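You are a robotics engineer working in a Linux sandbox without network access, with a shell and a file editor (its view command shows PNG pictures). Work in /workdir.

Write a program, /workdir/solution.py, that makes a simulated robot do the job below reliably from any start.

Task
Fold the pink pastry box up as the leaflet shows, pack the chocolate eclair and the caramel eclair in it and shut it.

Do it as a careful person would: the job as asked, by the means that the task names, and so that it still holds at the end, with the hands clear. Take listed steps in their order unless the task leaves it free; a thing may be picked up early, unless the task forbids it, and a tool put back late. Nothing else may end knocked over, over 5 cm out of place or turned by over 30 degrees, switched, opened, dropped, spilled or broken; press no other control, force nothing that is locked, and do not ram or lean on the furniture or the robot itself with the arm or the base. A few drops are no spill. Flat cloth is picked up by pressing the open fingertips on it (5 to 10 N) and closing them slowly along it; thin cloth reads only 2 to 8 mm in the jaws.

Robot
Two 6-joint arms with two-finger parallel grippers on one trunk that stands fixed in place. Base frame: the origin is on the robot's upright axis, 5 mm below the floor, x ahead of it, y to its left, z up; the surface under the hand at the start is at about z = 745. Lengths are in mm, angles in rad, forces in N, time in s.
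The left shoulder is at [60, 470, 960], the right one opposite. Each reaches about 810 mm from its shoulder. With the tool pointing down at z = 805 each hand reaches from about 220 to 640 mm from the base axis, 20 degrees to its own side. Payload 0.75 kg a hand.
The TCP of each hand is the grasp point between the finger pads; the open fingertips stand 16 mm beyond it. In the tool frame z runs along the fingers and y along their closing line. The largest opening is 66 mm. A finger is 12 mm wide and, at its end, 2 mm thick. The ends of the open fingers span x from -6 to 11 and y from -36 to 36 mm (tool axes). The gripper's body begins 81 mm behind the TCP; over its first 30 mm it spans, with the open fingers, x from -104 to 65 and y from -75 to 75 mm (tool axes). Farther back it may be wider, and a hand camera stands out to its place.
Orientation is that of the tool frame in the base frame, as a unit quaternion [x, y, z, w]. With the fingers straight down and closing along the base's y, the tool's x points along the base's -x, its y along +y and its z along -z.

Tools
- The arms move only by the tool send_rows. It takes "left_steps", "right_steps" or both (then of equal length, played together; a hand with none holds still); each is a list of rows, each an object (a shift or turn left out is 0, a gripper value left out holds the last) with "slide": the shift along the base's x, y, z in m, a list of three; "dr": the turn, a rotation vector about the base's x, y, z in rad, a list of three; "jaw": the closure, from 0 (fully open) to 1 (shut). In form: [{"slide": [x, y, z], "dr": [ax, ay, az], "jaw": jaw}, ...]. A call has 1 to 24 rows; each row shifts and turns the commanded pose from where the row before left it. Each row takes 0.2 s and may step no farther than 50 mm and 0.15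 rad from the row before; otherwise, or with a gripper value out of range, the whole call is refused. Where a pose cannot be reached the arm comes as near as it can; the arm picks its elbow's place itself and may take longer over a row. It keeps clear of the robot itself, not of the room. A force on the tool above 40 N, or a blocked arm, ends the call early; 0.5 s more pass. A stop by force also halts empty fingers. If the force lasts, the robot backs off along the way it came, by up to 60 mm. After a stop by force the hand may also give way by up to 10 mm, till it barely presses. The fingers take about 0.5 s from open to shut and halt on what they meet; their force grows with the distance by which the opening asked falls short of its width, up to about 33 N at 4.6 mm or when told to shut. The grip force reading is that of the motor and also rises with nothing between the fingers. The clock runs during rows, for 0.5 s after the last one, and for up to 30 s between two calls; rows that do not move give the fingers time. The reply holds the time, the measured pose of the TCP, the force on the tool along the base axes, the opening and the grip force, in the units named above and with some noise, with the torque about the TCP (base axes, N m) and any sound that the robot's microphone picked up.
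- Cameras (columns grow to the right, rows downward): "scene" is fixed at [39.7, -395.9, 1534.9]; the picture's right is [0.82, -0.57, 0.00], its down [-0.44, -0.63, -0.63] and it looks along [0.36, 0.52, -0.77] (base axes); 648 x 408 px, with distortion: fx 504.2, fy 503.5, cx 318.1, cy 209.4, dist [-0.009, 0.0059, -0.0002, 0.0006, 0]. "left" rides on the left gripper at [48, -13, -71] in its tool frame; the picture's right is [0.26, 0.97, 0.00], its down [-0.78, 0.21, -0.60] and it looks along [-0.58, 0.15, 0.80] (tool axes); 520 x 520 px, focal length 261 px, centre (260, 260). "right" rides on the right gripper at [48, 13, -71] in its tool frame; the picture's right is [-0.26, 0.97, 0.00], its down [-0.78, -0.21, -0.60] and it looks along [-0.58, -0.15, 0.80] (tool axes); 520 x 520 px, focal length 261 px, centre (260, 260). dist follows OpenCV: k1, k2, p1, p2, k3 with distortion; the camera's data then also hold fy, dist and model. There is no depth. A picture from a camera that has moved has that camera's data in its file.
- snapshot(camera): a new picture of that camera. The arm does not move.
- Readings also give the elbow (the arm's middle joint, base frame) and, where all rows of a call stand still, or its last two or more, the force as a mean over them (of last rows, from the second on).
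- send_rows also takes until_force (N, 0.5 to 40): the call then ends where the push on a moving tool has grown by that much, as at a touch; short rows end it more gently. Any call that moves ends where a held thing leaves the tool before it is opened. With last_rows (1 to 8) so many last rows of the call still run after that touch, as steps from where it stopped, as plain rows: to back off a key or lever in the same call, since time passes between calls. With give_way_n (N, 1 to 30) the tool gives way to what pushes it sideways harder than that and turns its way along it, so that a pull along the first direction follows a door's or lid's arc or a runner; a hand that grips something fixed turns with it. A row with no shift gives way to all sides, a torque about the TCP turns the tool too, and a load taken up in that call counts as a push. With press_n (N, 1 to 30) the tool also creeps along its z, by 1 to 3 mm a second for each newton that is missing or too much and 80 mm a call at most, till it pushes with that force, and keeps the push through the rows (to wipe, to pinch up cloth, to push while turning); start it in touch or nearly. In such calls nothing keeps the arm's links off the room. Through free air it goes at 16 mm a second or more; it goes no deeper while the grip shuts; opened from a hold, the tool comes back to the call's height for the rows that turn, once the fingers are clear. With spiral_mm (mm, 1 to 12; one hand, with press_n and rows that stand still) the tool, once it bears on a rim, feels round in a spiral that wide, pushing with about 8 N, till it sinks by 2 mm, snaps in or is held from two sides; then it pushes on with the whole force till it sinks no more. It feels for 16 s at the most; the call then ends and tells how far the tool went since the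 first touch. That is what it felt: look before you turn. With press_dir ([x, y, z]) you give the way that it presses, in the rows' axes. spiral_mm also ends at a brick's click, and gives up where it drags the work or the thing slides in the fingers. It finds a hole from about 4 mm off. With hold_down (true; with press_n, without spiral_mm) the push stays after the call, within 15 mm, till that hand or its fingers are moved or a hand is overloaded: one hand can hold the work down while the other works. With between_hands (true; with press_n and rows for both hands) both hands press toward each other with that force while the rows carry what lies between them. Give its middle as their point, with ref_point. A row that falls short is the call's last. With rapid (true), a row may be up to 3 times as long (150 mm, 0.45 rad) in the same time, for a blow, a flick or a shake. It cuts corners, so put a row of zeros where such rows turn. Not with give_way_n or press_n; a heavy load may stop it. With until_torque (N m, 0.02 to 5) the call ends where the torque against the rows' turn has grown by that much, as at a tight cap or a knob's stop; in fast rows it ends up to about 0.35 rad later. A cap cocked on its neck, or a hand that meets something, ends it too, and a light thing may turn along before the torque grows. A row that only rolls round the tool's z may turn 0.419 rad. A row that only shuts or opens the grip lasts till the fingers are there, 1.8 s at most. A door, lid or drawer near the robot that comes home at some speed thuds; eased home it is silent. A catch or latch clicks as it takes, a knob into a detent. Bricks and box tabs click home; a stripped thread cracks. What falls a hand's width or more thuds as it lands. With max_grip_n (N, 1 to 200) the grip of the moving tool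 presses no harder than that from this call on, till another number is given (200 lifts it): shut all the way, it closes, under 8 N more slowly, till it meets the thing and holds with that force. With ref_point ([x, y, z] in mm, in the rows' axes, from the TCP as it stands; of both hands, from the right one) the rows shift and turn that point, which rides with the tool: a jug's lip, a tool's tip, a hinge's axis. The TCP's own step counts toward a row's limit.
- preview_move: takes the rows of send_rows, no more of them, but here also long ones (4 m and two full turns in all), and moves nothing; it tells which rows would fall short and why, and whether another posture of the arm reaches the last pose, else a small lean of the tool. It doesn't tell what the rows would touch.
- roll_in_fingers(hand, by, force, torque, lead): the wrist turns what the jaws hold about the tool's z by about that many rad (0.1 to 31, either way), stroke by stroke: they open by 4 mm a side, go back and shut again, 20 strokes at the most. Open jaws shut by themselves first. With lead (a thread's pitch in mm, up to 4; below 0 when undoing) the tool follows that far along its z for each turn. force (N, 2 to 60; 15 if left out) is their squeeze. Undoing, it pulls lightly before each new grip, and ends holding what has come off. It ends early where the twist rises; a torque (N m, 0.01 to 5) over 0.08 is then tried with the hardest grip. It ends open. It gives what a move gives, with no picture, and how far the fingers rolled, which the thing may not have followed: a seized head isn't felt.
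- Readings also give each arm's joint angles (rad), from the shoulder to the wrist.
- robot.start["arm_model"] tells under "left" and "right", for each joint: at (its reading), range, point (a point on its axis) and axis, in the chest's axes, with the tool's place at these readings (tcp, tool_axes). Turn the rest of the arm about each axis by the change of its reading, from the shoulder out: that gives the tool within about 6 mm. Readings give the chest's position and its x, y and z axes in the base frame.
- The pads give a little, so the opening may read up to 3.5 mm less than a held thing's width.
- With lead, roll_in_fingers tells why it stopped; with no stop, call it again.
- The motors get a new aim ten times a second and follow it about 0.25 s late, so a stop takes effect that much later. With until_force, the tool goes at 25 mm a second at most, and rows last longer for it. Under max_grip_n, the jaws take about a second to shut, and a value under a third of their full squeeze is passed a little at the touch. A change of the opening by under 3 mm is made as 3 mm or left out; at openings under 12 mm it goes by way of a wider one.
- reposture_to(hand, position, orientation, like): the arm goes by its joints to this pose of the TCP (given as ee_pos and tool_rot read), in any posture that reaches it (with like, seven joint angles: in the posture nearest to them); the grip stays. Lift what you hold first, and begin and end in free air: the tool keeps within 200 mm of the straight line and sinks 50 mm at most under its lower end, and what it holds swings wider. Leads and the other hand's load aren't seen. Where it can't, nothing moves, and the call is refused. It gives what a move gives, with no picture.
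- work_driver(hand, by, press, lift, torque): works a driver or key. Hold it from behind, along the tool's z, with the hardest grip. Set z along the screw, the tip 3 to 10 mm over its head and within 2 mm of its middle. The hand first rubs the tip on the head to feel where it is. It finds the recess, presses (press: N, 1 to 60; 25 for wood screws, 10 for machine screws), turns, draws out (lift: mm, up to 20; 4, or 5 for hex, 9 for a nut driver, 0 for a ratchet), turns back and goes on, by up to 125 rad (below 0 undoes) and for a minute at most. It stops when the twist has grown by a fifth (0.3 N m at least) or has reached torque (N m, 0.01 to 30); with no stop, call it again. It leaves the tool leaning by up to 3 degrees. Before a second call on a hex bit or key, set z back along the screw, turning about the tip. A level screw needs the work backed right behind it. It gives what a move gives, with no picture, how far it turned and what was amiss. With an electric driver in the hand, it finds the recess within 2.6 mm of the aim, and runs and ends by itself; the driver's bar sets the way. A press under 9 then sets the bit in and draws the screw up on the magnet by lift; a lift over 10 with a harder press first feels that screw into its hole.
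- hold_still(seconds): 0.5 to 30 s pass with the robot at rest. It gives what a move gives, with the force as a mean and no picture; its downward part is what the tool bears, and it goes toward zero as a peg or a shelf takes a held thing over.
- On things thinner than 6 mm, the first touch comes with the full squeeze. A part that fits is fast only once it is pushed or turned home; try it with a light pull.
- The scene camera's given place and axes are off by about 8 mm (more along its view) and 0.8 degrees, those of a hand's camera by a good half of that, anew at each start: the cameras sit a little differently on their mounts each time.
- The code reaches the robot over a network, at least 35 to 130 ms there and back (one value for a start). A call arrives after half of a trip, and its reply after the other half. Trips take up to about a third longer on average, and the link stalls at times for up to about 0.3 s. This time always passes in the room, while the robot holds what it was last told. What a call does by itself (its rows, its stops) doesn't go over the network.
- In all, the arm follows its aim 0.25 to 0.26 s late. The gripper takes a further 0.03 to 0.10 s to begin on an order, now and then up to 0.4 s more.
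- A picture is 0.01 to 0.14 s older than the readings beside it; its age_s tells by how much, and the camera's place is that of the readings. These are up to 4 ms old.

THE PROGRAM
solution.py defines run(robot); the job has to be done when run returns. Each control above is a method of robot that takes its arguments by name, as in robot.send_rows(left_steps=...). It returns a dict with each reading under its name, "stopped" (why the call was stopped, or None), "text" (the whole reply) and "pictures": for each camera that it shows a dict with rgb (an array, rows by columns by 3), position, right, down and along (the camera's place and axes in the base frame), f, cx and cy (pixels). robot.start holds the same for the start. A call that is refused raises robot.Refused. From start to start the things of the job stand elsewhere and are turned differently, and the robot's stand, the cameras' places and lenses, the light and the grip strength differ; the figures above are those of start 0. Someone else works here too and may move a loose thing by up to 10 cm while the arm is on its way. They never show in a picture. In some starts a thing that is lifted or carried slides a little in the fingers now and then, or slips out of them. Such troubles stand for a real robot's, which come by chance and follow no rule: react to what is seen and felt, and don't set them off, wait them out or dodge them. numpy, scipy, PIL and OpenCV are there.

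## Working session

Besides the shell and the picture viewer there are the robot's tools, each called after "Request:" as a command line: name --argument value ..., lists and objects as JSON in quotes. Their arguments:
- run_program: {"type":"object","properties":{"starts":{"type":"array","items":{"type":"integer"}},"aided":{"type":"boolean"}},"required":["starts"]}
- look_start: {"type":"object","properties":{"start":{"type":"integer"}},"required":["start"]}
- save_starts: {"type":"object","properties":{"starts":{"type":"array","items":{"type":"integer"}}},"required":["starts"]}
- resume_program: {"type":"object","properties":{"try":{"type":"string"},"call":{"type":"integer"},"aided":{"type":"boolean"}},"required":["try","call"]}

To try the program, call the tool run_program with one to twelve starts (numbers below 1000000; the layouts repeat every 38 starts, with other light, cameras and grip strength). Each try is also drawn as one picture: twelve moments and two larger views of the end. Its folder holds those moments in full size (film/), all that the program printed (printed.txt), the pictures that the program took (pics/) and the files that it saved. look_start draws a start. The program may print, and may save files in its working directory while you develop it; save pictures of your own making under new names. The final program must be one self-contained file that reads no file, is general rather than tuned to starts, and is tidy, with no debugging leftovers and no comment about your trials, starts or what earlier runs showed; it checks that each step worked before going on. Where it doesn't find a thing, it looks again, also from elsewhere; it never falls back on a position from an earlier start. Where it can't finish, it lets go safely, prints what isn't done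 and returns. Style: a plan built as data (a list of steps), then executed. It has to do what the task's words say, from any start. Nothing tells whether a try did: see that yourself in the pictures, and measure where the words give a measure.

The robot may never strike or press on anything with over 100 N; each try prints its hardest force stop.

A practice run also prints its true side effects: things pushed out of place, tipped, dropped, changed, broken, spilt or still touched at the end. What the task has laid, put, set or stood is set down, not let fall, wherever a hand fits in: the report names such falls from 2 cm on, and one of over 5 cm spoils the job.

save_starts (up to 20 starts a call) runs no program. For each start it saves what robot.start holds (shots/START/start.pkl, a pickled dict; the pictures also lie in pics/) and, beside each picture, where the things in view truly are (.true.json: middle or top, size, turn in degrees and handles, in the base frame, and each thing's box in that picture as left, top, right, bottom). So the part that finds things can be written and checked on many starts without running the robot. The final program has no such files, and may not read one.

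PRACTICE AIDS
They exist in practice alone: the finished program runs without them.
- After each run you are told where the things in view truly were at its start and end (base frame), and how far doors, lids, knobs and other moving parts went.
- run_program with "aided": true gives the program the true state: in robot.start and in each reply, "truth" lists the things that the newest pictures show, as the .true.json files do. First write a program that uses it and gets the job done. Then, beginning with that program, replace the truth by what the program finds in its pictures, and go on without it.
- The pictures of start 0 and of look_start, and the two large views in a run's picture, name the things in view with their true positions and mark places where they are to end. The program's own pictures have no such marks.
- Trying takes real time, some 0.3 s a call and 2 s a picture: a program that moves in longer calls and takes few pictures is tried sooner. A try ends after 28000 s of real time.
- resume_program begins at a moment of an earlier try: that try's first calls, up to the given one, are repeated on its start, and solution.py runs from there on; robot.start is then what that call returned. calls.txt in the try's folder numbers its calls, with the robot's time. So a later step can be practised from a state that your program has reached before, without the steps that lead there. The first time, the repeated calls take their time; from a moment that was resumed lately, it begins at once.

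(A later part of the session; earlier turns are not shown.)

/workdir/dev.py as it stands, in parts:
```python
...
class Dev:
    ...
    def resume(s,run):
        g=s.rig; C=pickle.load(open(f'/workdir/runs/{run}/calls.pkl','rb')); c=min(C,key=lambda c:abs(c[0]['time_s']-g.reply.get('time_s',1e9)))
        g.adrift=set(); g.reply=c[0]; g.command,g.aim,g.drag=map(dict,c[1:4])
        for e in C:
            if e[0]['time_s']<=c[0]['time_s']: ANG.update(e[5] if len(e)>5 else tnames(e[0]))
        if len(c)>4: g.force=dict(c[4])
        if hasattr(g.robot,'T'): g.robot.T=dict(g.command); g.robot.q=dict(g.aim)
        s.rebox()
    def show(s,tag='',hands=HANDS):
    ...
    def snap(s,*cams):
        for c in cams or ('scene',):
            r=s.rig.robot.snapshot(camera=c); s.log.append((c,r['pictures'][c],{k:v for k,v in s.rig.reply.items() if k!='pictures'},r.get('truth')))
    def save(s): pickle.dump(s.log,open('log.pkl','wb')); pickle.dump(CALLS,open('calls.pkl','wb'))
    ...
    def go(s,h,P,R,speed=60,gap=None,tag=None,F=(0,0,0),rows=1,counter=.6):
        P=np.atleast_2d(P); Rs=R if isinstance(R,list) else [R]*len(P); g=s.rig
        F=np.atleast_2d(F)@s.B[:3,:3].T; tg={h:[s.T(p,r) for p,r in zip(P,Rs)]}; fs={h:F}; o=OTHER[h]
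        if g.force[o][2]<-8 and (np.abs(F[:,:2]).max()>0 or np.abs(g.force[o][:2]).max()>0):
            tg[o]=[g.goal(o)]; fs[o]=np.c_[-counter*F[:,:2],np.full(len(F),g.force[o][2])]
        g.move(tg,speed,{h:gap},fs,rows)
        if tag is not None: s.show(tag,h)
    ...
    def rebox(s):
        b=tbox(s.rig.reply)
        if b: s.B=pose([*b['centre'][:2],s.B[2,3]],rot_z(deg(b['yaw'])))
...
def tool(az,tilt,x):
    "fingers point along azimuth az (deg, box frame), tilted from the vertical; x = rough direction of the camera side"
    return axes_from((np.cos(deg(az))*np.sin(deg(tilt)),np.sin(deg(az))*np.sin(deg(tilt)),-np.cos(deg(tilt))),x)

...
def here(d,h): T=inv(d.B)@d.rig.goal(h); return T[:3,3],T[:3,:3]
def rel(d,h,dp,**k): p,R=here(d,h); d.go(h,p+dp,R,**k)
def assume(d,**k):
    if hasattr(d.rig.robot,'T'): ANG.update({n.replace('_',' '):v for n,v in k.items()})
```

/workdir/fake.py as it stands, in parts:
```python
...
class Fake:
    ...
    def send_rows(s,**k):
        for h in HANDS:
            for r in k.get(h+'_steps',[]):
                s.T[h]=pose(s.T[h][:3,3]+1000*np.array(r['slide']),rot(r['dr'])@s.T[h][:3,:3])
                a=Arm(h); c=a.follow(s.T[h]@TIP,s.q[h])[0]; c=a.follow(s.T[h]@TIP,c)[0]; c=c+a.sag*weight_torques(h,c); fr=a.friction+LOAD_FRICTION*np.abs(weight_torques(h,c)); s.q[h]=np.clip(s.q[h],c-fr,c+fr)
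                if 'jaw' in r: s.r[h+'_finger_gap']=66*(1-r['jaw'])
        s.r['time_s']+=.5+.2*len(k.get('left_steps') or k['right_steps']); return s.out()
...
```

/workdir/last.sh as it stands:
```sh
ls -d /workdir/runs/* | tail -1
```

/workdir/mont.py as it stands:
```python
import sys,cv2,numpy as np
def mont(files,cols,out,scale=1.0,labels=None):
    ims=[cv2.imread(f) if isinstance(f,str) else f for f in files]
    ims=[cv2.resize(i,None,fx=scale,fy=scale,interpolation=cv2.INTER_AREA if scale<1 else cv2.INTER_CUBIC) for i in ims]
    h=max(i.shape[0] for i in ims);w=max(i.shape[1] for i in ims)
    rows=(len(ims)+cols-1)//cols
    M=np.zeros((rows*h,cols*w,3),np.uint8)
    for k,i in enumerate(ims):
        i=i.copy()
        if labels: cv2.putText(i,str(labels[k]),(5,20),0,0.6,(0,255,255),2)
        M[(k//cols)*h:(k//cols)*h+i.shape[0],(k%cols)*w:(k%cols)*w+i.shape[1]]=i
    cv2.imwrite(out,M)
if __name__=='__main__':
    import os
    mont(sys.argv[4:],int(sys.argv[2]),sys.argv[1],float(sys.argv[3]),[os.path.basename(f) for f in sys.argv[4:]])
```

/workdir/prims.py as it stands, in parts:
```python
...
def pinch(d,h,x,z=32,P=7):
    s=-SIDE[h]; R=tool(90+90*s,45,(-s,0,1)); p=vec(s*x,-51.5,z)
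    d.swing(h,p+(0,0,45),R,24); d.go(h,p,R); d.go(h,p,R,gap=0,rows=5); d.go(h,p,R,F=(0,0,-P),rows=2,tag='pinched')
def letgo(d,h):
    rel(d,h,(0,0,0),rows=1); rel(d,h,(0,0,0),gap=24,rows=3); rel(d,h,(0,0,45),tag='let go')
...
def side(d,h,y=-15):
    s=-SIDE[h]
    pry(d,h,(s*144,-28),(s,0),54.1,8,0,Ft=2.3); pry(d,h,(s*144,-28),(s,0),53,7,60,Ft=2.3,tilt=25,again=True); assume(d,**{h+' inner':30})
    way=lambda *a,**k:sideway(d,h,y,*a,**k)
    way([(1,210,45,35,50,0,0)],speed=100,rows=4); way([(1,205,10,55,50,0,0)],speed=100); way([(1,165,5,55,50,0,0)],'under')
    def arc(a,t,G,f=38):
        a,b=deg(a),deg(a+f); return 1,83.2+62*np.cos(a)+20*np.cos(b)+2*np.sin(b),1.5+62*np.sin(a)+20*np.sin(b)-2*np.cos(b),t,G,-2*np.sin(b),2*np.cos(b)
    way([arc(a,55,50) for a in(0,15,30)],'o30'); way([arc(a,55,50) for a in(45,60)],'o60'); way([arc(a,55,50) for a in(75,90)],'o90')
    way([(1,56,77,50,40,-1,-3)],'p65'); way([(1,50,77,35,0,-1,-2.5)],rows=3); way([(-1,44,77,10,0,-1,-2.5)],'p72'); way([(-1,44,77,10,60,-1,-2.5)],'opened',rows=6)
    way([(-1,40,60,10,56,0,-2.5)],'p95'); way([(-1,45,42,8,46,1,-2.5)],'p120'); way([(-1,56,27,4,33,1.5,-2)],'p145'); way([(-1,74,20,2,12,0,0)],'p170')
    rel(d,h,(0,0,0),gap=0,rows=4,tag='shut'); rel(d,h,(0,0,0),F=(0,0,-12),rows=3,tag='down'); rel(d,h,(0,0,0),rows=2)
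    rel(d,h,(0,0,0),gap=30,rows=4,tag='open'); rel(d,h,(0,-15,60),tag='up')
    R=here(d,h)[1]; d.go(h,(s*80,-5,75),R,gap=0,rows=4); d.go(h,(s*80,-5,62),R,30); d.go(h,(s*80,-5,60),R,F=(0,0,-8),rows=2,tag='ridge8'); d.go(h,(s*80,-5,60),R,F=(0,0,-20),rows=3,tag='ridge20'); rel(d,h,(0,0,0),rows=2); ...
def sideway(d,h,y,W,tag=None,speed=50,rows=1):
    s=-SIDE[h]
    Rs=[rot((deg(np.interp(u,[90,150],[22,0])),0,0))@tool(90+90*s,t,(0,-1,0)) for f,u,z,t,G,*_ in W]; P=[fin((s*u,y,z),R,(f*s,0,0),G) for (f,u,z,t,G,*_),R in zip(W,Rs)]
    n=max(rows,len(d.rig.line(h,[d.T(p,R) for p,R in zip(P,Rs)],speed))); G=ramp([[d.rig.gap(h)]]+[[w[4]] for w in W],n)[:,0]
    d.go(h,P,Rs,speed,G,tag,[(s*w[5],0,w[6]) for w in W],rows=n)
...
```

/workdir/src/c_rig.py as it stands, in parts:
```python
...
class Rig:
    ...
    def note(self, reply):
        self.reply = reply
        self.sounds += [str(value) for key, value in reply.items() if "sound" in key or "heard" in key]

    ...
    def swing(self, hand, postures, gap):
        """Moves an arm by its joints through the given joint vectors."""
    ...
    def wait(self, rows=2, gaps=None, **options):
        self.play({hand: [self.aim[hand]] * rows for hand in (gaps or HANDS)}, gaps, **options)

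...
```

```bash
cd /workdir && grep -n " 23[5-8]\.[0-9] s" runs/037_start36/calls.txt; cat > solution.py <<'E'
import sys; sys.path.insert(0,'/workdir')
from prims import *
def run(robot):
  d=Dev(robot,36); d.resume('037_start36'); g=d.rig; L,Rt='left','right'; h=L
  try:
    way=lambda *a,**k:sideway(d,L,-15,*a,**k)
    d.snap(Rt)
    way([(-1,60,16,2,30,2,-1)],'p160'); way([(-1,63,11,2,24,2,-1)],'p165'); d.snap(Rt)
    way([(-1,78,11,0,0,0,0)],'shut',rows=5); d.snap(Rt); g.wait(3); d.show('w',L)
    rel(d,h,(0,0,0),F=(0,0,-24),rows=4,tag='down'); d.snap(Rt); rel(d,h,(0,0,0),rows=2)
    rel(d,h,(0,0,0),gap=14,rows=4,tag='open14'); rel(d,h,(0,0,0),gap=24,rows=4,tag='open24'); rel(d,h,(0,0,0),gap=40,rows=4,tag='open40'); d.snap(Rt)
  finally: d.save()
E
```

```text
135:135 235.3 s send_rows
136:136 236.2 s send_rows
137:137 237.2 s send_rows
138:138 238.2 s send_rows
```

Request:
resume_program --try "037_start36" --call 137 --aided true

```text
start 36: the program ran to its end; ended at 249 s after 14 calls; force stops 0; side effects: pastry box front is still touched; pastry box left inner is still touched; pastry box right front ear is still touched; picture: runs/038_start36/film.png
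truly, at the start (base frame, mm): pink pastry box middle [356.0, 6.0, 735.0], turned -98.0 degrees; chocolate eclair middle [464.0, -342.0, 750.0], turned 168.0 degrees; pink pastry box inside top [360.0, 6.0, 736.0], turned -98.0 degrees; caramel eclair middle [477.0, -267.0, 750.0], turned 172.0 degrees; pink pastry box front wall middle [278.0, 16.0, 735.0], turned to 0.0 degrees (shut 90.0, open 0.0); pink pastry box back wall middle [435.0, -4.0, 735.0], turned to -0.0 degrees (shut 90.0, open 0.0); pink pastry box left outer wall middle [371.0, 116.0, 735.0], turned to -0.0 degrees (shut 90.0, open 0.0); pink pastry box left front ear middle [293.0, 118.0, 735.0], turned to -0.0 degrees (shut 90.0, open 0.0); pink pastry box left back ear middle [447.0, 97.0, 735.0], turned to 0.0 degrees (shut 90.0, open 0.0); pink pastry box right outer wall middle [341.0, -104.0, 735.0], turned to -0.0 degrees (shut 90.0, open 0.0); pink pastry box left wall top middle [375.0, 147.0, 735.0], turned to -0.0 degrees (shut 90.0, open 0.0); pink pastry box right front ear middle [266.0, -85.0, 735.0], turned to -0.0 degrees (shut 90.0, open 0.0); pink pastry box right back ear middle [420.0, -106.0, 735.0], turned to 0.0 degrees (shut 90.0, open 0.0); pink pastry box right wall top middle [337.0, -135.0, 735.0], turned to -0.0 degrees (shut 90.0, open 0.0); pink pastry box left inner wall middle [379.0, 176.0, 735.0], turned to -0.0 degrees (shut 90.0, open 0.0); pink pastry box lid middle [511.0, -15.0, 735.0], turned to -0.0 degrees (shut 90.0, open 0.0)
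truly, at the end (base frame, mm): pink pastry box middle [401.0, 43.0, 735.0], turned -88.0 degrees; chocolate eclair middle [464.0, -342.0, 750.0], turned 168.0 degrees; pink pastry box inside top [405.0, 43.0, 736.0], turned -88.0 degrees; caramel eclair middle [477.0, -267.0, 750.0], turned 172.0 degrees; pink pastry box left front ear middle [369.0, 122.0, 761.0], turned to 89.3 degrees (shut 90.0, open 0.0); pink pastry box left outer wall middle [398.0, 127.0, 762.0], turned to 88.2 degrees (shut 90.0, open 0.0); pink pastry box left inner wall middle [399.0, 112.0, 768.0], turned to 90.9 degrees (shut 90.0, open 0.0); pink pastry box left wall top middle [398.0, 125.0, 791.0], turned to 68.8 degrees (shut 90.0, open 0.0); pink pastry box front wall middle [349.0, 41.0, 762.0], turned to 88.5 degrees (shut 90.0, open 0.0); pink pastry box left back ear middle [430.0, 124.0, 763.0], turned to 89.1 degrees (shut 90.0, open 0.0); pink pastry box right front ear middle [374.0, -38.0, 761.0], turned to 90.5 degrees (shut 90.0, open 0.0); pink pastry box right back ear middle [437.0, -41.0, 763.0], turned to 75.5 degrees (shut 90.0, open 0.0); pink pastry box right outer wall middle [405.0, -68.0, 735.0], turned to 1.0 degrees (shut 90.0, open 0.0); pink pastry box back wall middle [455.0, 45.0, 762.0], turned to 84.0 degrees (shut 90.0, open 0.0); pink pastry box left lid wing middle [474.0, 138.0, 836.0], turned to 3.1 degrees (shut 90.0, open 0.0); pink pastry box right wall top middle [406.0, -99.0, 736.0], turned to -0.0 degrees (shut 90.0, open 0.0)
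truly, parts that move: pink pastry box front wall turns from 90 (shut) to 0 (open) degrees: 0 at the start, 0 to 89.2 on the way, 88.5 at the end; pink pastry box back wall turns from 90 (shut) to 0 (open) degrees: -0 at the start, -0 to 151.1 on the way, 84 at the end; pink pastry box left outer wall turns from 90 (shut) to 0 (open) degrees: -0 at the start, -0 to 90.5 on the way, 88.2 at the end; pink pastry box left front ear turns from 90 (shut) to 0 (open) degrees: -0 at the start, -0 to 149.1 on the way, 89.3 at the end; pink pastry box left back ear turns from 90 (shut) to 0 (open) degrees: 0 at the start, -38.2 to 142.7 on the way, 89.1 at the end; pink pastry box right outer wall turns from 90 (shut) to 0 (open) degrees: -0 at the start, -0 to 1 on the way, 1 at the end; pink pastry box left wall top turns from 90 (shut) to 0 (open) degrees: -0 at the start, -0 to 92.7 on the way, 68.8 at the end; pink pastry box right front ear turns from 90 (shut) to 0 (open) degrees: -0 at the start, -6.2 to 167.5 on the way, 90.5 at the end
```

```bash
cd /workdir && cat $(./last.sh)/out.txt; python3 mont.py v/a.png 3 0.8 $(./last.sh)/pics/*right.png
```

```text
p160 t=238 l[-74.8 -15.3 14.9] e[0.2 -0.5 -0.6] F[-3 -3 3] g31 box[0 0 2] -88/0 B=84 F=89 lbe=90 lfe=89 li=67 lo=89 lt=93 lw=3 rbe=76 rfe=91
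p165 t=239 l[-73.1 -14.5 12.3] e[1.9 0.4 1.7] F[-2 -4 6] g24 li=73 lt=90
shut t=241 l[-80 -13 12.2] e[-2 2 1.2] F[-8 -4 4] g8 li=110 lt=70
w t=242 l[-80 -13 12.3] e[-2 2 1.3] F[-8 -2 5] g8
down t=243 l[-79.9 -13 12 ] e[-1.9 2 1 ] F[-6 -0 28] g8
open14 t=246 l[-78.4 -14.5 13 ] e[-0.4 0.5 2 ] F[2 1 -3] g14 li=104
open24 t=247 l[-77.5 -14.5 13.7] e[0.5 0.5 2.7] F[4 3 -3] g25 li=98
open40 t=249 l[-77.5 -14.5 13.7] e[0.5 0.5 2.7] F[2 1 -3] g40 li=91
```

View /workdir/v/a.png

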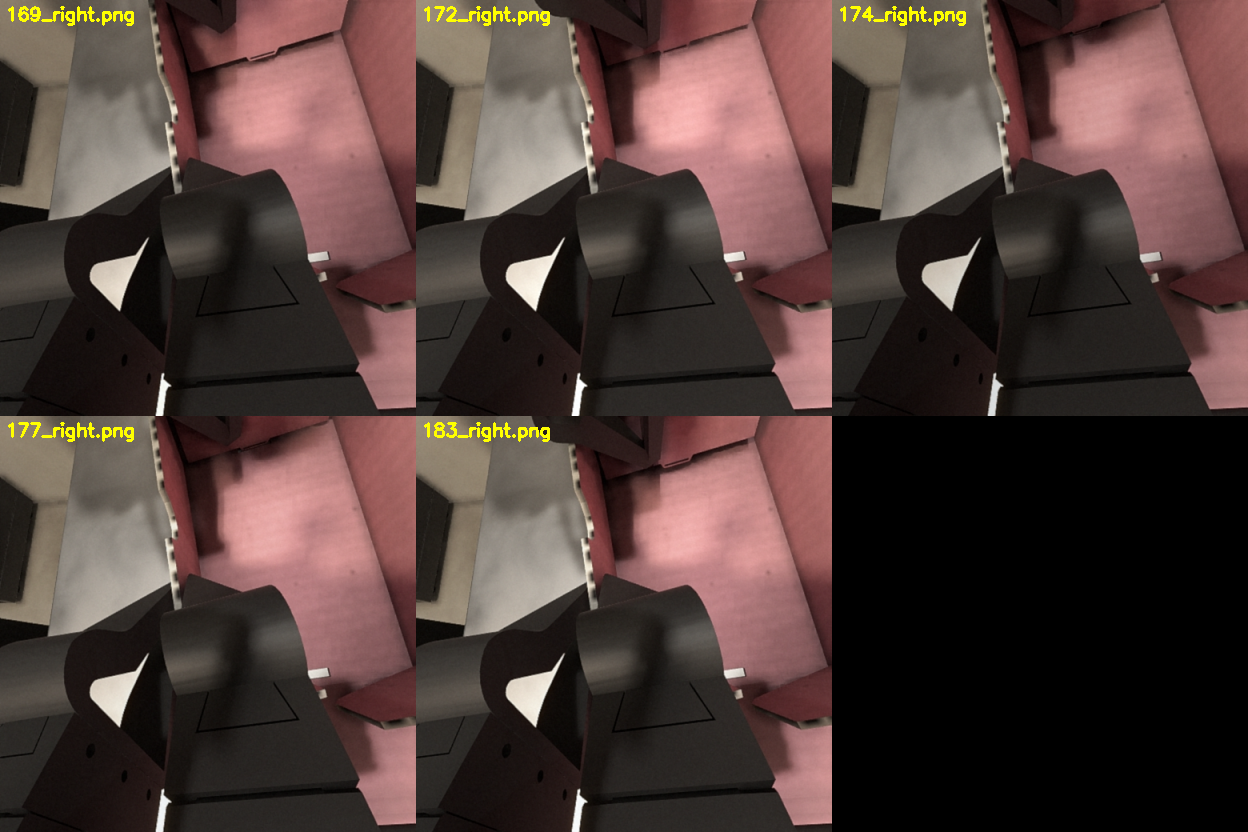

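```bash
cd /workdir && cat > solution.py <<'E'
import sys; sys.path.insert(0,'/workdir')
from prims import *
def run(robot):
  d=Dev(robot,36); d.resume('037_start36'); g=d.rig; L,Rt='left','right'; h=L
  try:
    way=lambda *a,**k:sideway(d,L,-15,*a,**k)
    way([(-1,60,18,2,30,2,-1)],'p160'); way([(-1,63,14,2,24,2,-1)],'p165')
    g.wait(1,{L:24},max_grip_n=18)
    way([(-1,78,15,0,0,0,0)],'shut',rows=7); g.wait(3); d.show('w',L); print(g.reply['left_grip_force'],g.reply['right_grip_force'])
    rel(d,h,(0,0,0),F=(0,0,-15),rows=4,tag='down15'); rel(d,h,(0,0,-2),F=(0,0,-20),rows=4,tag='down20');rel(d,h,(0,0,-2),F=(0,0,-22),rows=8,tag='down22'); d.snap(Rt); rel(d,h,(0,0,0),rows=2)
    rel(d,h,(0,0,0),gap=30,rows=6,tag='open30'); d.snap(Rt)
    if ANG['left top']<80:
      way([(-1,63,15,-10,24,2,0)],'tilted'); way([(-1,75,15,-10,0,3,0)],'shut',rows=7)
      rel(d,h,(0,0,0),F=(-3,0,-10),rows=4,tag='down10'); rel(d,h,(0,0,-2),F=(-3,0,-15),rows=4,tag='down15');rel(d,h,(0,0,-2),F=(-3,0,-20),rows=8,tag='down20'); d.snap(Rt); rel(d,h,(0,0,0),rows=2)
      rel(d,h,(0,0,0),gap=36,rows=6,tag='open'); d.snap(Rt)
  finally: d.save()
E
```

```text
(no output)
```

Request:
resume_program --try "037_start36" --call 137 --aided true

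```text
start 36: the program ran to its end; ended at 263 s after 21 calls; force stops 0; side effects: pastry box front is still touched; pastry box right front ear is still touched; picture: runs/039_start36/film.png
truly, at the start (base frame, mm): pink pastry box middle [356.0, 6.0, 735.0], turned -98.0 degrees; chocolate eclair middle [464.0, -342.0, 750.0], turned 168.0 degrees; pink pastry box inside top [360.0, 6.0, 736.0], turned -98.0 degrees; caramel eclair middle [477.0, -267.0, 750.0], turned 172.0 degrees; pink pastry box front wall middle [278.0, 16.0, 735.0], turned to 0.0 degrees (shut 90.0, open 0.0); pink pastry box back wall middle [435.0, -4.0, 735.0], turned to -0.0 degrees (shut 90.0, open 0.0); pink pastry box left outer wall middle [371.0, 116.0, 735.0], turned to -0.0 degrees (shut 90.0, open 0.0); pink pastry box left front ear middle [293.0, 118.0, 735.0], turned to -0.0 degrees (shut 90.0, open 0.0); pink pastry box left back ear middle [447.0, 97.0, 735.0], turned to 0.0 degrees (shut 90.0, open 0.0); pink pastry box right outer wall middle [341.0, -104.0, 735.0], turned to -0.0 degrees (shut 90.0, open 0.0); pink pastry box left wall top middle [375.0, 147.0, 735.0], turned to -0.0 degrees (shut 90.0, open 0.0); pink pastry box right front ear middle [266.0, -85.0, 735.0], turned to -0.0 degrees (shut 90.0, open 0.0); pink pastry box right back ear middle [420.0, -106.0, 735.0], turned to 0.0 degrees (shut 90.0, open 0.0); pink pastry box right wall top middle [337.0, -135.0, 735.0], turned to -0.0 degrees (shut 90.0, open 0.0); pink pastry box left inner wall middle [379.0, 176.0, 735.0], turned to -0.0 degrees (shut 90.0, open 0.0); pink pastry box lid middle [511.0, -15.0, 735.0], turned to -0.0 degrees (shut 90.0, open 0.0)
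truly, at the end (base frame, mm): pink pastry box middle [403.0, 43.0, 735.0], turned -89.0 degrees; chocolate eclair middle [464.0, -342.0, 750.0], turned 168.0 degrees; pink pastry box inside top [407.0, 43.0, 736.0], turned -89.0 degrees; caramel eclair middle [477.0, -267.0, 750.0], turned 172.0 degrees; pink pastry box left front ear middle [371.0, 122.0, 761.0], turned to 89.4 degrees (shut 90.0, open 0.0); pink pastry box left inner wall middle [401.0, 119.0, 765.0], turned to 102.8 degrees (shut 90.0, open 0.0); pink pastry box left outer wall middle [401.0, 126.0, 762.0], turned to 89.6 degrees (shut 90.0, open 0.0); pink pastry box left wall top middle [401.0, 123.0, 791.0], turned to 76.2 degrees (shut 90.0, open 0.0); pink pastry box front wall middle [351.0, 42.0, 762.0], turned to 88.7 degrees (shut 90.0, open 0.0); pink pastry box right front ear middle [375.0, -38.0, 761.0], turned to 90.1 degrees (shut 90.0, open 0.0); pink pastry box right back ear middle [438.0, -42.0, 763.0], turned to 75.5 degrees (shut 90.0, open 0.0); pink pastry box right outer wall middle [406.0, -68.0, 735.0], turned to 0.9 degrees (shut 90.0, open 0.0); pink pastry box back wall middle [457.0, 44.0, 762.0], turned to 84.1 degrees (shut 90.0, open 0.0); pink pastry box left lid wing middle [477.0, 136.0, 836.0], turned to 3.1 degrees (shut 90.0, open 0.0); pink pastry box right wall top middle [407.0, -99.0, 736.0], turned to -0.0 degrees (shut 90.0, open 0.0); pink pastry box lid middle [480.0, 45.0, 835.0], turned to -16.9 degrees (shut 90.0, open 0.0)
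truly, parts that move: pink pastry box front wall turns from 90 (shut) to 0 (open) degrees: 0 at the start, 0 to 88.7 on the way, 88.7 at the end; pink pastry box back wall turns from 90 (shut) to 0 (open) degrees: -0 at the start, -0 to 84.1 on the way, 84.1 at the end; pink pastry box left outer wall turns from 90 (shut) to 0 (open) degrees: -0 at the start, -0 to 90.5 on the way, 89.6 at the end; pink pastry box left front ear turns from 90 (shut) to 0 (open) degrees: -0 at the start, -0 to 90 on the way, 89.4 at the end; pink pastry box left back ear turns from 90 (shut) to 0 (open) degrees: 0 at the start, 0 to 0 on the way, 0 at the end; pink pastry box right outer wall turns from 90 (shut) to 0 (open) degrees: -0 at the start, -0 to 1 on the way, 0.9 at the end; pink pastry box left wall top turns from 90 (shut) to 0 (open) degrees: -0 at the start, -0 to 92.7 on the way, 76.2 at the end; pink pastry box right front ear turns from 90 (shut) to 0 (open) degrees: -0 at the start, -0 to 90.9 on the way, 90.1 at the end
```

```bash
cd /workdir && cat $(./last.sh)/out.txt
```

```text
p160 t=238 l[-75.2 -15.5 16.4] e[-0.2 -0.7 -1.1] F[-2 -4 3] g30 box[0 0 2] -88/0 B=84 F=89 lfe=89 li=67 lid=-17 lo=89 lt=93 lw=3 rbe=76 rfe=91
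p165 t=240 l[-73.7 -14.3 14 ] e[1.3 0.6 0.4] F[-1 -3 5] g24 li=72
shut t=243 l[-81.2 -13.7 13.2] e[-3.2 1.3 -1.8] F[-8 -1 0] g9 li=109 lt=71
w t=244 l[-81.2 -13.7 13.1] e[-3.2 1.3 -1.9] F[-6 -2 2] g8
15.8 18.0
down15 t=246 l[-81.1 -13.6 12.8] e[-3.1 1.4 -2.2] F[-4 -2 18] g8
down20 t=247 l[-81 -13.7 12.8] e[-3 1.3 -0.2] F[-8 -3 25] g8
down22 t=249 l[-81 -13.6 12.6] e[-3 1.4 1.6] F[-11 -6 30] g8 li=106 lt=74
open30 t=252 l[-80.8 -13.8 13.2] e[-2.8 1.2 2.2] F[-0 1 -2] g30
tilted t=253 l[-78.2 -13.1 17.8] e[-3.4 2.6 0.9] F[-7 -2 4] g24 li=104
shut t=255 l[-82.1 -11.3 17.7] e[-7.1 3.7 2.7] F[-11 -7 12] g13 box[0 2 2] -88/0
down10 t=256 l[-81.8 -10.8 17.5] e[-6.8 4.2 2.5] F[-11 -7 21] g13 lt=76
down15 t=258 l[-81.7 -10.4 17.1] e[-6.7 4.6 4.1] F[-18 -11 29] g13
down20 t=260 l[-81.6 -10.2 17 ] e[-6.6 4.8 6 ] F[-18 -9 34] g13
open t=263 l[-74.5 -11.9 18.8] e[0.5 3.1 7.8] F[-2 1 -0] g36
```

```bash
cd /workdir
cat > solution.py <<'E'
import sys; sys.path.insert(0,'/workdir')
from prims import *
def run(robot):
  d=Dev(robot,36); d.resume('037_start36'); g=d.rig; L,Rt='left','right'; h=L; s=-1
  try:
    way=lambda *a,**k:sideway(d,L,-15,*a,**k)
    way([(-1,60,18,2,30,2,-1),(-1,63,15,2,24,2,-1)],'p165')
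    way([(-1,79,16,0,0,0,0)],'shut',rows=5)
    g.note(robot.send_rows(left_steps=[{'jaw':1}]*3,max_grip_n=9)); d.show('light',L); print(g.reply['left_grip_force'],g.reply['right_grip_force'])
    rel(d,h,(0,0,0),F=(0,0,-12),rows=3,tag='down12'); rel(d,h,(0,0,-2),F=(0,0,-16),rows=3,tag='down16');rel(d,h,(0,0,-3),F=(0,0,-20),rows=4,tag='down20'); g.wait(10); d.show('w',L); rel(d,h,(0,0,0),rows=2)
    g.wait(4,{L:30},max_grip_n=200); d.show('open',L); rel(d,h,(0,-15,65),tag='up')
    R=here(d,h)[1]; d.go(h,(s*78,-5,75),R,gap=0,rows=4); d.go(h,(s*78,-5,62),R,30); d.go(h,(s*78,-5,60),R,F=(0,0,-8),rows=2,tag='ridge8'); d.go(h,(s*78,-5,60),R,F=(0,0,-20),rows=3,tag='ridge20'); rel(d,h,(0,0,0),rows=2); rel(d,h,(0,-10,30),tag='up')
    letgo(d,Rt); g.wait(20); d.show('alone'); d.snap('scene',L,Rt)
  finally: d.save()
E
```

```text
(no output)
```

Request:
resume_program --try "037_start36" --call 137 --aided true

```text
start 36: the program ran to its end; ended at 267 s after 23 calls; force stops 0; side effects: none; picture: runs/040_start36/film.png
truly, at the start (base frame, mm): pink pastry box middle [356.0, 6.0, 735.0], turned -98.0 degrees; chocolate eclair middle [464.0, -342.0, 750.0], turned 168.0 degrees; pink pastry box inside top [360.0, 6.0, 736.0], turned -98.0 degrees; caramel eclair middle [477.0, -267.0, 750.0], turned 172.0 degrees; pink pastry box front wall middle [278.0, 16.0, 735.0], turned to 0.0 degrees (shut 90.0, open 0.0); pink pastry box back wall middle [435.0, -4.0, 735.0], turned to -0.0 degrees (shut 90.0, open 0.0); pink pastry box left outer wall middle [371.0, 116.0, 735.0], turned to -0.0 degrees (shut 90.0, open 0.0); pink pastry box left front ear middle [293.0, 118.0, 735.0], turned to -0.0 degrees (shut 90.0, open 0.0); pink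 pastry box left back ear middle [447.0, 97.0, 735.0], turned to 0.0 degrees (shut 90.0, open 0.0); pink pastry box right outer wall middle [341.0, -104.0, 735.0], turned to -0.0 degrees (shut 90.0, open 0.0); pink pastry box left wall top middle [375.0, 147.0, 735.0], turned to -0.0 degrees (shut 90.0, open 0.0); pink pastry box right front ear middle [266.0, -85.0, 735.0], turned to -0.0 degrees (shut 90.0, open 0.0); pink pastry box right back ear middle [420.0, -106.0, 735.0], turned to 0.0 degrees (shut 90.0, open 0.0); pink pastry box right wall top middle [337.0, -135.0, 735.0], turned to -0.0 degrees (shut 90.0, open 0.0); pink pastry box left inner wall middle [379.0, 176.0, 735.0], turned to -0.0 degrees (shut 90.0, open 0.0); pink pastry box lid middle [511.0, -15.0, 735.0], turned to -0.0 degrees (shut 90.0, open 0.0)
truly, at the end (base frame, mm): pink pastry box middle [400.0, 43.0, 735.0], turned -88.0 degrees; chocolate eclair middle [464.0, -342.0, 750.0], turned 168.0 degrees; pink pastry box inside top [404.0, 43.0, 736.0], turned -88.0 degrees; caramel eclair middle [477.0, -267.0, 750.0], turned 172.0 degrees; pink pastry box left wall top middle [397.0, 123.0, 789.0], turned to 94.9 degrees (shut 90.0, open 0.0); pink pastry box front wall middle [348.0, 41.0, 762.0], turned to 89.1 degrees (shut 90.0, open 0.0); pink pastry box right front ear middle [374.0, -38.0, 761.0], turned to 90.4 degrees (shut 90.0, open 0.0); pink pastry box left inner wall middle [397.0, 119.0, 762.0], turned to 84.3 degrees (shut 90.0, open 0.0); pink pastry box left outer wall middle [397.0, 126.0, 762.0], turned to 89.5 degrees (shut 90.0, open 0.0); pink pastry box left front ear middle [368.0, 122.0, 761.0], turned to 89.4 degrees (shut 90.0, open 0.0); pink pastry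 box left lid wing middle [465.0, 137.0, 838.0], turned to 3.1 degrees (shut 90.0, open 0.0); pink pastry box left back ear middle [427.0, 124.0, 761.0], turned to 89.4 degrees (shut 90.0, open 0.0); pink pastry box right back ear middle [434.0, -41.0, 761.0], turned to 75.5 degrees (shut 90.0, open 0.0); pink pastry box lid middle [469.0, 46.0, 837.0], turned to -17.0 degrees (shut 90.0, open 0.0); pink pastry box right outer wall middle [405.0, -68.0, 735.0], turned to 0.7 degrees (shut 90.0, open 0.0); pink pastry box back wall middle [453.0, 45.0, 762.0], turned to 88.5 degrees (shut 90.0, open 0.0)
truly, parts that move: pink pastry box front wall turns from 90 (shut) to 0 (open) degrees: 0 at the start, 0 to 89.1 on the way, 89.1 at the end; pink pastry box back wall turns from 90 (shut) to 0 (open) degrees: -0 at the start, -0 to 88.5 on the way, 88.5 at the end; pink pastry box left outer wall turns from 90 (shut) to 0 (open) degrees: -0 at the start, -0 to 90.4 on the way, 89.5 at the end; pink pastry box left front ear turns from 90 (shut) to 0 (open) degrees: -0 at the start, -0 to 89.9 on the way, 89.4 at the end; pink pastry box left back ear turns from 90 (shut) to 0 (open) degrees: 0 at the start, 0 to 89.4 on the way, 89.4 at the end; pink pastry box right outer wall turns from 90 (shut) to 0 (open) degrees: -0 at the start, -0 to 0.8 on the way, 0.7 at the end; pink pastry box left wall top turns from 90 (shut) to 0 (open) degrees: -0 at the start, -0 to 95 on the way, 94.9 at the end; pink pastry box right front ear turns from 90 (shut) to 0 (open) degrees: -0 at the start, -0 to 90.9 on the way, 90.4 at the end
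```

```bash
cd /workdir && cat $(./last.sh)/out.txt
```

```text
p165 t=238 l[-73.8 -15.2 15.2] e[1.2 -0.3 0.6] F[-2 -3 4] g25 box[0 0 2] -88/0 B=84 F=89 lfe=89 li=70 lid=-17 lo=89 lt=92 lw=3 rbe=76 rfe=91
shut t=240 l[-80 -14.2 14.6] e[-1 0.8 -1.4] F[-6 -2 2] g8 li=110 lt=70
light t=241 l[-80 -14.2 14.6] e[-1 0.8 -1.4] F[-7 -1 0] g8
17.2 33.3
down12 t=242 l[-80 -14 14.5] e[-1 1 -1.5] F[-6 -3 14] g8
down16 t=243 l[-80.1 -14 13.7] e[-1.1 1 -0.3] F[-10 -5 20] g8 li=106 lt=75
  REPLY heard : click
down20 t=245 l[-79.7 -13.7 12.7] e[-0.7 1.3 1.7] F[-9 -6 34] g8 B=86 li=100 lt=80 click
w t=247 l[-79.6 -13.7 12.7] e[-0.6 1.3 1.7] F[-11 -5 27] g8
open t=250 l[-79.1 -13.8 13.2] e[-0.1 1.2 2.2] F[3 1 -4] g30
up t=252 l[-79.8 -29.8 74.7] e[-0.8 0.2 -1.3] F[6 4 -4] g30 B=88
ridge8 t=255 l[-77.3 -5.1 60.3] e[0.7 -0.1 0.3] F[-0 -2 13] g0 li=89 lt=90
ridge20 t=256 l[-77.3 -5 59.6] e[0.7 -0 -0.4] F[4 1 21] g0 li=84 lt=95
up t=258 l[-77.7 -13.8 89.5] e[0.3 1.2 -0.5] F[5 4 -3] g0
let go t=262 r[23.9 -55.8 74.9] e[1.1 -0.8 -2.1] F[-5 4 -3] g24
alone t=267 l[-77.9 -14 89.9] e[0.1 1 -0.1] F[5 4 -3] g0 r[24 -56 74.9] e[1.3 -1 -2.1] F[-6 4 -4] g24
```

```bash
cd /workdir && ls runs | tail -3
tail -4 runs/040_start36/calls.txt; head -3 runs/040_start36/calls.txt; python3 mont.py v/a.png 3 0.8 runs/040_start36/pics/*
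```

```text
038_start36
039_start36
040_start36
157 266.7 s send_rows
158 266.8 s snapshot
159 266.9 s snapshot
160 266.9 s snapshot
1 0.8 s reposture_to
2 3.6 s send_rows
3 4.4 s reposture_toTraceback (most recent call last):
  File "/workdir/mont.py", line 15, in <module>
    mont(sys.argv[4:],int(sys.argv[2]),sys.argv[1],float(sys.argv[3]),[os.path.basename(f) for f in sys.argv[4:]])
    ~~~~^^^^^^^^^^^^^^^^^^^^^^^^^^^^^^^^^^^^^^^^^^^^^^^^^^^^^^^^^^^^^^^^^^^^^^^^^^^^^^^^^^^^^^^^^^^^^^^^^^^^^^^^^^
  File "/workdir/mont.py", line 4, in mont
    ims=[cv2.resize(i,None,fx=scale,fy=scale,interpolation=cv2.INTER_AREA if scale<1 else cv2.INTER_CUBIC) for i in ims]
         ~~~~~~~~~~^^^^^^^^^^^^^^^^^^^^^^^^^^^^^^^^^^^^^^^^^^^^^^^^^^^^^^^^^^^^^^^^^^^^^^^^^^^^^^^^^^^^^^^
cv2.error: OpenCV(4.12.0) /io/opencv/modules/imgproc/src/resize.cpp:4208: error: (-215:Assertion failed) !ssize.empty() in function 'resize'
```

View /workdir/v/a.png

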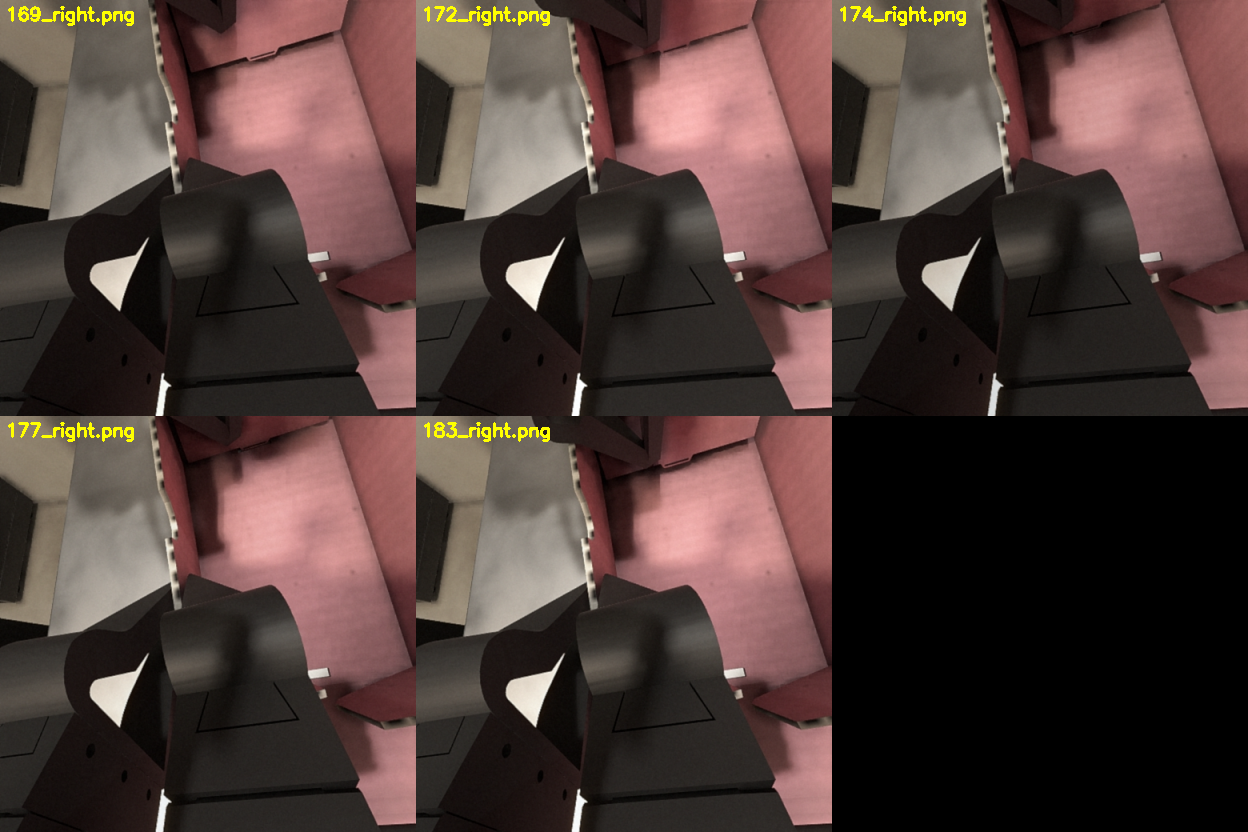

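```bash
cd /workdir && python3 - <<'E'
s=open('prims.py').read()
a=s.index("    way([(-1,40,60,10,56,0,-2.5)],'p95')"); b=s.index('def sideway(')
s=s[:a]+'''    way([(-1,40,60,10,56,0,-2.5),(-1,45,42,8,46,1,-2.5),(-1,56,27,4,33,1.5,-2),(-1,60,18,2,30,2,-1),(-1,63,15,2,24,2,-1)],'p165')
    way([(-1,79,16,0,0,0,0)],'shut',rows=5); g=d.rig
    g.note(g.robot.send_rows(**{h+'_steps':[{'slide':[0,0,0],'dr':[0,0,0],'jaw':1}]*5},max_grip_n=9))
    rel(d,h,(0,0,-2),F=(0,0,-16),rows=4,tag='down16'); rel(d,h,(0,0,-3),F=(0,0,-18),rows=6,tag='down18'); rel(d,h,(0,0,2),rows=2)
    g.wait(4,{h:30},max_grip_n=200); d.show('open',h); rel(d,h,(0,-15,65),tag='up'); assume(d,**{h+' inner':90,h+' top':90,h+' outer':90})
    R=here(d,h)[1]; d.go(h,(s*78,-5,75),R,gap=0,rows=4); d.go(h,(s*78,-5,62),R,30); d.go(h,(s*78,-5,60),R,F=(0,0,-8),rows=2,tag='ridge8'); rel(d,h,(0,0,0),rows=2); rel(d,h,(0,-10,30),tag='up')
'''+s[b:]
open('prims.py','w').write(s)
E
cat > solution.py <<'E'
import sys; sys.path.insert(0,'/workdir')
from prims import *
def run(robot):
  d=Dev(robot,36); d.resume('040_start36'); g=d.rig; L,Rt='left','right'
  try:
    d.swing(Rt,(200,-20,100),tool(180,20,(0,-1,0)),66)
    pinch(d,L,24); d.rebox(); side(d,Rt); letgo(d,L)
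    d.swing(Rt,(130,-20,130),tool(180,35,(0,0,1)),66); d.swing(L,(-130,-20,130),tool(0,35,(0,0,1)),66); d.snap('scene',L,Rt); g.wait(1); d.show('end')
  finally: d.save()
E
python3 fake.py 36 266.7 2>&1 | tail
```

```text
last: end t=333 l[-130 -20 130.1] e[-0 -0 0.1] F[0 1 0] g66 r[130 -20 130.2] e[0 -0 0.2] F[-0 0 0] g66
```

Request:
resume_program --try "040_start36" --call 157 --aided true

```text
start 36: the program ran to its end; ended at 338 s after 49 calls; force stops 0; side effects: caramel eclair broken; picture: runs/041_start36/film.png
truly, at the start (base frame, mm): pink pastry box middle [356.0, 6.0, 735.0], turned -98.0 degrees; chocolate eclair middle [464.0, -342.0, 750.0], turned 168.0 degrees; pink pastry box inside top [360.0, 6.0, 736.0], turned -98.0 degrees; caramel eclair middle [477.0, -267.0, 750.0], turned 172.0 degrees; pink pastry box front wall middle [278.0, 16.0, 735.0], turned to 0.0 degrees (shut 90.0, open 0.0); pink pastry box back wall middle [435.0, -4.0, 735.0], turned to -0.0 degrees (shut 90.0, open 0.0); pink pastry box left outer wall middle [371.0, 116.0, 735.0], turned to -0.0 degrees (shut 90.0, open 0.0); pink pastry box left front ear middle [293.0, 118.0, 735.0], turned to -0.0 degrees (shut 90.0, open 0.0); pink pastry box left back ear middle [447.0, 97.0, 735.0], turned to 0.0 degrees (shut 90.0, open 0.0); pink pastry box right outer wall middle [341.0, -104.0, 735.0], turned to -0.0 degrees (shut 90.0, open 0.0); pink pastry box left wall top middle [375.0, 147.0, 735.0], turned to -0.0 degrees (shut 90.0, open 0.0); pink pastry box right front ear middle [266.0, -85.0, 735.0], turned to -0.0 degrees (shut 90.0, open 0.0); pink pastry box right back ear middle [420.0, -106.0, 735.0], turned to 0.0 degrees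 (shut 90.0, open 0.0); pink pastry box right wall top middle [337.0, -135.0, 735.0], turned to -0.0 degrees (shut 90.0, open 0.0); pink pastry box left inner wall middle [379.0, 176.0, 735.0], turned to -0.0 degrees (shut 90.0, open 0.0); pink pastry box lid middle [511.0, -15.0, 735.0], turned to -0.0 degrees (shut 90.0, open 0.0)
truly, at the end (base frame, mm): pink pastry box middle [407.0, 49.0, 735.0], turned -84.0 degrees; chocolate eclair middle [464.0, -342.0, 750.0], turned 168.0 degrees; pink pastry box inside top [411.0, 50.0, 736.0], turned -84.0 degrees; caramel eclair middle [488.0, -255.0, 748.0], turned 169.0 degrees; pink pastry box left wall top middle [399.0, 129.0, 789.0], turned to 95.0 degrees (shut 90.0, open 0.0); pink pastry box left lid wing middle [466.0, 148.0, 838.0], turned to 3.1 degrees (shut 90.0, open 0.0); pink pastry box right lid wing middle [485.0, -35.0, 838.0], turned to 1.3 degrees (shut 90.0, open 0.0); pink pastry box left outer wall middle [399.0, 132.0, 762.0], turned to 89.5 degrees (shut 90.0, open 0.0); pink pastry box right inner wall middle [425.0, -118.0, 751.0], turned to 25.6 degrees (shut 90.0, open 0.0); pink pastry box left inner wall middle [399.0, 125.0, 762.0], turned to 84.2 degrees (shut 90.0, open 0.0); pink pastry box right front ear middle [386.0, -34.0, 761.0], turned to 88.1 degrees (shut 90.0, open 0.0); pink pastry box right wall top middle [422.0, -92.0, 738.0], turned to -0.3 degrees (shut 90.0, open 0.0); pink pastry box right back ear middle [446.0, -33.0, 761.0], turned to 75.6 degrees (shut 90.0, open 0.0); pink pastry box right outer wall middle [419.0, -61.0, 736.0], turned to 3.1 degrees (shut 90.0, open 0.0); pink pastry box lid middle [476.0, 56.0, 837.0], turned to -17.7 degrees (shut 90.0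, open 0.0); pink pastry box front wall middle [356.0, 44.0, 762.0], turned to 89.5 degrees (shut 90.0, open 0.0)
truly, parts that move: pink pastry box front wall turns from 90 (shut) to 0 (open) degrees: 0 at the start, 0 to 89.6 on the way, 89.5 at the end; pink pastry box back wall turns from 90 (shut) to 0 (open) degrees: -0 at the start, -0 to 88.7 on the way, 88.5 at the end; pink pastry box left outer wall turns from 90 (shut) to 0 (open) degrees: -0 at the start, -0 to 90.4 on the way, 89.5 at the end; pink pastry box left front ear turns from 90 (shut) to 0 (open) degrees: -0 at the start, -0 to 89.9 on the way, 89.4 at the end; pink pastry box left back ear turns from 90 (shut) to 0 (open) degrees: 0 at the start, 0 to 0 on the way, 0 at the end; pink pastry box right outer wall turns from 90 (shut) to 0 (open) degrees: -0 at the start, -0 to 18.4 on the way, 3.1 at the end; pink pastry box left wall top turns from 90 (shut) to 0 (open) degrees: -0 at the start, -0 to 95.3 on the way, 95 at the end; pink pastry box right front ear turns from 90 (shut) to 0 (open) degrees: -0 at the start, -0 to 90.9 on the way, 88.1 at the end
```

```bash
cd /workdir && cat $(./last.sh)/out.txt; python3 mont.py v/a.png 3 0.8 $(./last.sh)/pics/*.png
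```

```text
pinched t=279 l[-20.7 -48.2 37.3] e[3.3 3.3 5.3] F[-0 -2 14] g2 box[-3 5 2] -85/0 B=89 F=89 lfe=89 li=84 lid=-18 lo=89 lt=95 lw=3 rbe=76 rfe=90
push z0=1.0 t=283 r[165.6 -29.6 7.5] e[-0.2 -1.6 -0.4] F[11 -5 5] g66
a8 t=285 r[164.8 -29.4 13.3] e[-0.4 -1.4 -2.5] F[9 -2 -4] g66 ro=3
off t=286 r[172.7 -28 12.6] e[-1.1 0 -0 ] F[-3 5 -3] g66 ro=1
push z0=1.4 t=289 r[166.8 -28.3 15.4] e[-0.2 -0.3 0.1] F[10 -4 5] g66
a9 t=291 r[166.1 -28 22.3] e[-0.4 -0 -1 ] F[6 2 -3] g66 ri=2 ro=3 rt=3
a61 t=293 r[139.2 -32.2 57.6] e[-0.6 -4.2 -4.1] F[4 -3 -2] g66 ri=13 ro=18 rt=15
off t=295 r[175 -28.2 42.4] e[-0.1 -0.2 -0.4] F[-3 6 -3] g66 ri=1 ro=4 rt=1
under t=299 r[176.9 4.8 27.8] e[26.3 19.8 2.3] F[27 -7 18] g52 box[-7 8 2] -82/0 ro=2
o30 t=300 r[129.6 -15.9 74.8] e[-2.3 -0.4 4 ] F[-2 5 -3] g50 ri=26
o60 t=302 r[98 -22.4 94.3] e[-1 -2.7 -0.9] F[-3 6 -4] g50
o90 t=304 r[57.1 -24.7 97 ] e[-1 -2 -2.5] F[4 -4 3] g50
p65 t=305 r[43.6 -23 86 ] e[0.5 -2.2 -5.3] F[5 -4 2] g40
p72 t=308 r[43.7 -16.8 73.1] e[-0.3 -1.8 -3.9] F[7 -4 1] g0 box[-5 7 2] -83/0
opened t=310 r[74.1 -16.1 67.8] e[0.6 -3.1 -4.3] F[-7 4 -2] g60
p165 t=311 r[77.4 -10.2 17.6] e[2.5 4.7 3 ] F[7 -2 5] g24
shut t=313 r[78.2 -12.7 17.5] e[-0.8 2.3 1.5] F[4 -1 1] g2 box[-4 4 2] -84/1 rfe=87
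down16 t=316 r[77.8 -13.2 17.4] e[-1.2 1.8 3.4] F[9 -4 22] g2
down18 t=318 r[77.9 -12.7 17.3] e[-1.1 2.3 6.3] F[3 -2 27] g2
open t=320 r[79.5 -13.7 16.7] e[0.5 1.3 3.7] F[-5 6 -2] g30
up t=322 r[80.9 -30.5 76 ] e[1.9 -0.5 -2 ] F[-6 5 -3] g30
ridge8 t=326 r[83.4 -9 47 ] e[5.4 -4 -13 ] F[-1 -0 1] g0
up t=328 r[79.4 -16.3 88.7] e[1.4 -1.3 -1.3] F[-7 6 -2] g0
let go t=331 l[-26 -53.4 76.7] e[-1.9 2.1 -0.3] F[3 3 -3] g24 box[-3 2 2] -84/0
end t=338 l[-130 -20 129.4] e[-0 0 -0.6] F[3 5 -2] g66 r[130.6 -21 128.5] e[0.6 -1 -1.5] F[-5 6 -2] g66
```

```bash
cd /workdir
cat geo.py | head -30; ls shots/0 shots/0/pics; python3 - <<'E'
import json
for t in json.load(open('shots/3/pics/000_scene.true.json')):
    if 'pastry box ' not in t['name']: print(t)
E
```

```text
import json,glob,pickle,numpy as np
from collections import defaultdict
acc=defaultdict(lambda:defaultdict(list))
for s in range(38):
    T={}
    for f in glob.glob(f'shots/{s}/pics/*.true.json'):
        for t in json.load(open(f))['things']:
            T[t['name']]=t
    b=T['pink pastry box']; c=np.array(b['centre']);c[2]=b['foot_top_z'][0]; a=np.radians(b['yaw'])
    R=np.array([[np.cos(a),-np.sin(a),0],[np.sin(a),np.cos(a),0],[0,0,1]])
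    for k,t in T.items():
        if k.startswith('pink pastry box '):
            for f in ['centre','pivot','top']:
                if f in t: acc[k][f].append(R.T@(np.array(t[f])-c))
            if 'handles' in t:
                for i,h in enumerate(t['handles']): acc[k][f'h{i}'].append(R.T@(np.array(h)-c))
            if 'axis' in t: acc[k]['axis'].append(R.T@np.array(t['axis'])); acc[k]['now'].append([t['now'],*t['shut_open']])
for k in sorted(acc):
    print(k[16:],len(list(acc[k].values())[0]),{f:np.round(np.mean(v,0),1).tolist() for f,v in acc[k].items()})
for s in range(38):
    d=pickle.load(open(f'shots/{s}/start.pkl','rb'))
    p=d['pictures']
    print(s,d['left_ee_pos'],d['right_ee_pos'],d['chest position'],p['scene']['position'],p['scene']['f'],p['left']['f'],p['right']['f'],p['scene']['rgb'].shape,p['left']['rgb'].shape,p['scene'].get('model'),p['left'].get('dist'),d['arm_model']['left']['point'][0])
shots/0:
pics
start.pkl

shots/0/pics:
000_left.json
000_left.png
000_left.true.json
000_right.json
000_right.png
000_right.true.json
000_scene.json
000_scene.png
000_scene.true.jsonTraceback (most recent call last):
  File "<stdin>", line 3, in <module>
TypeError: string indices must be integers, not 'str'
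```

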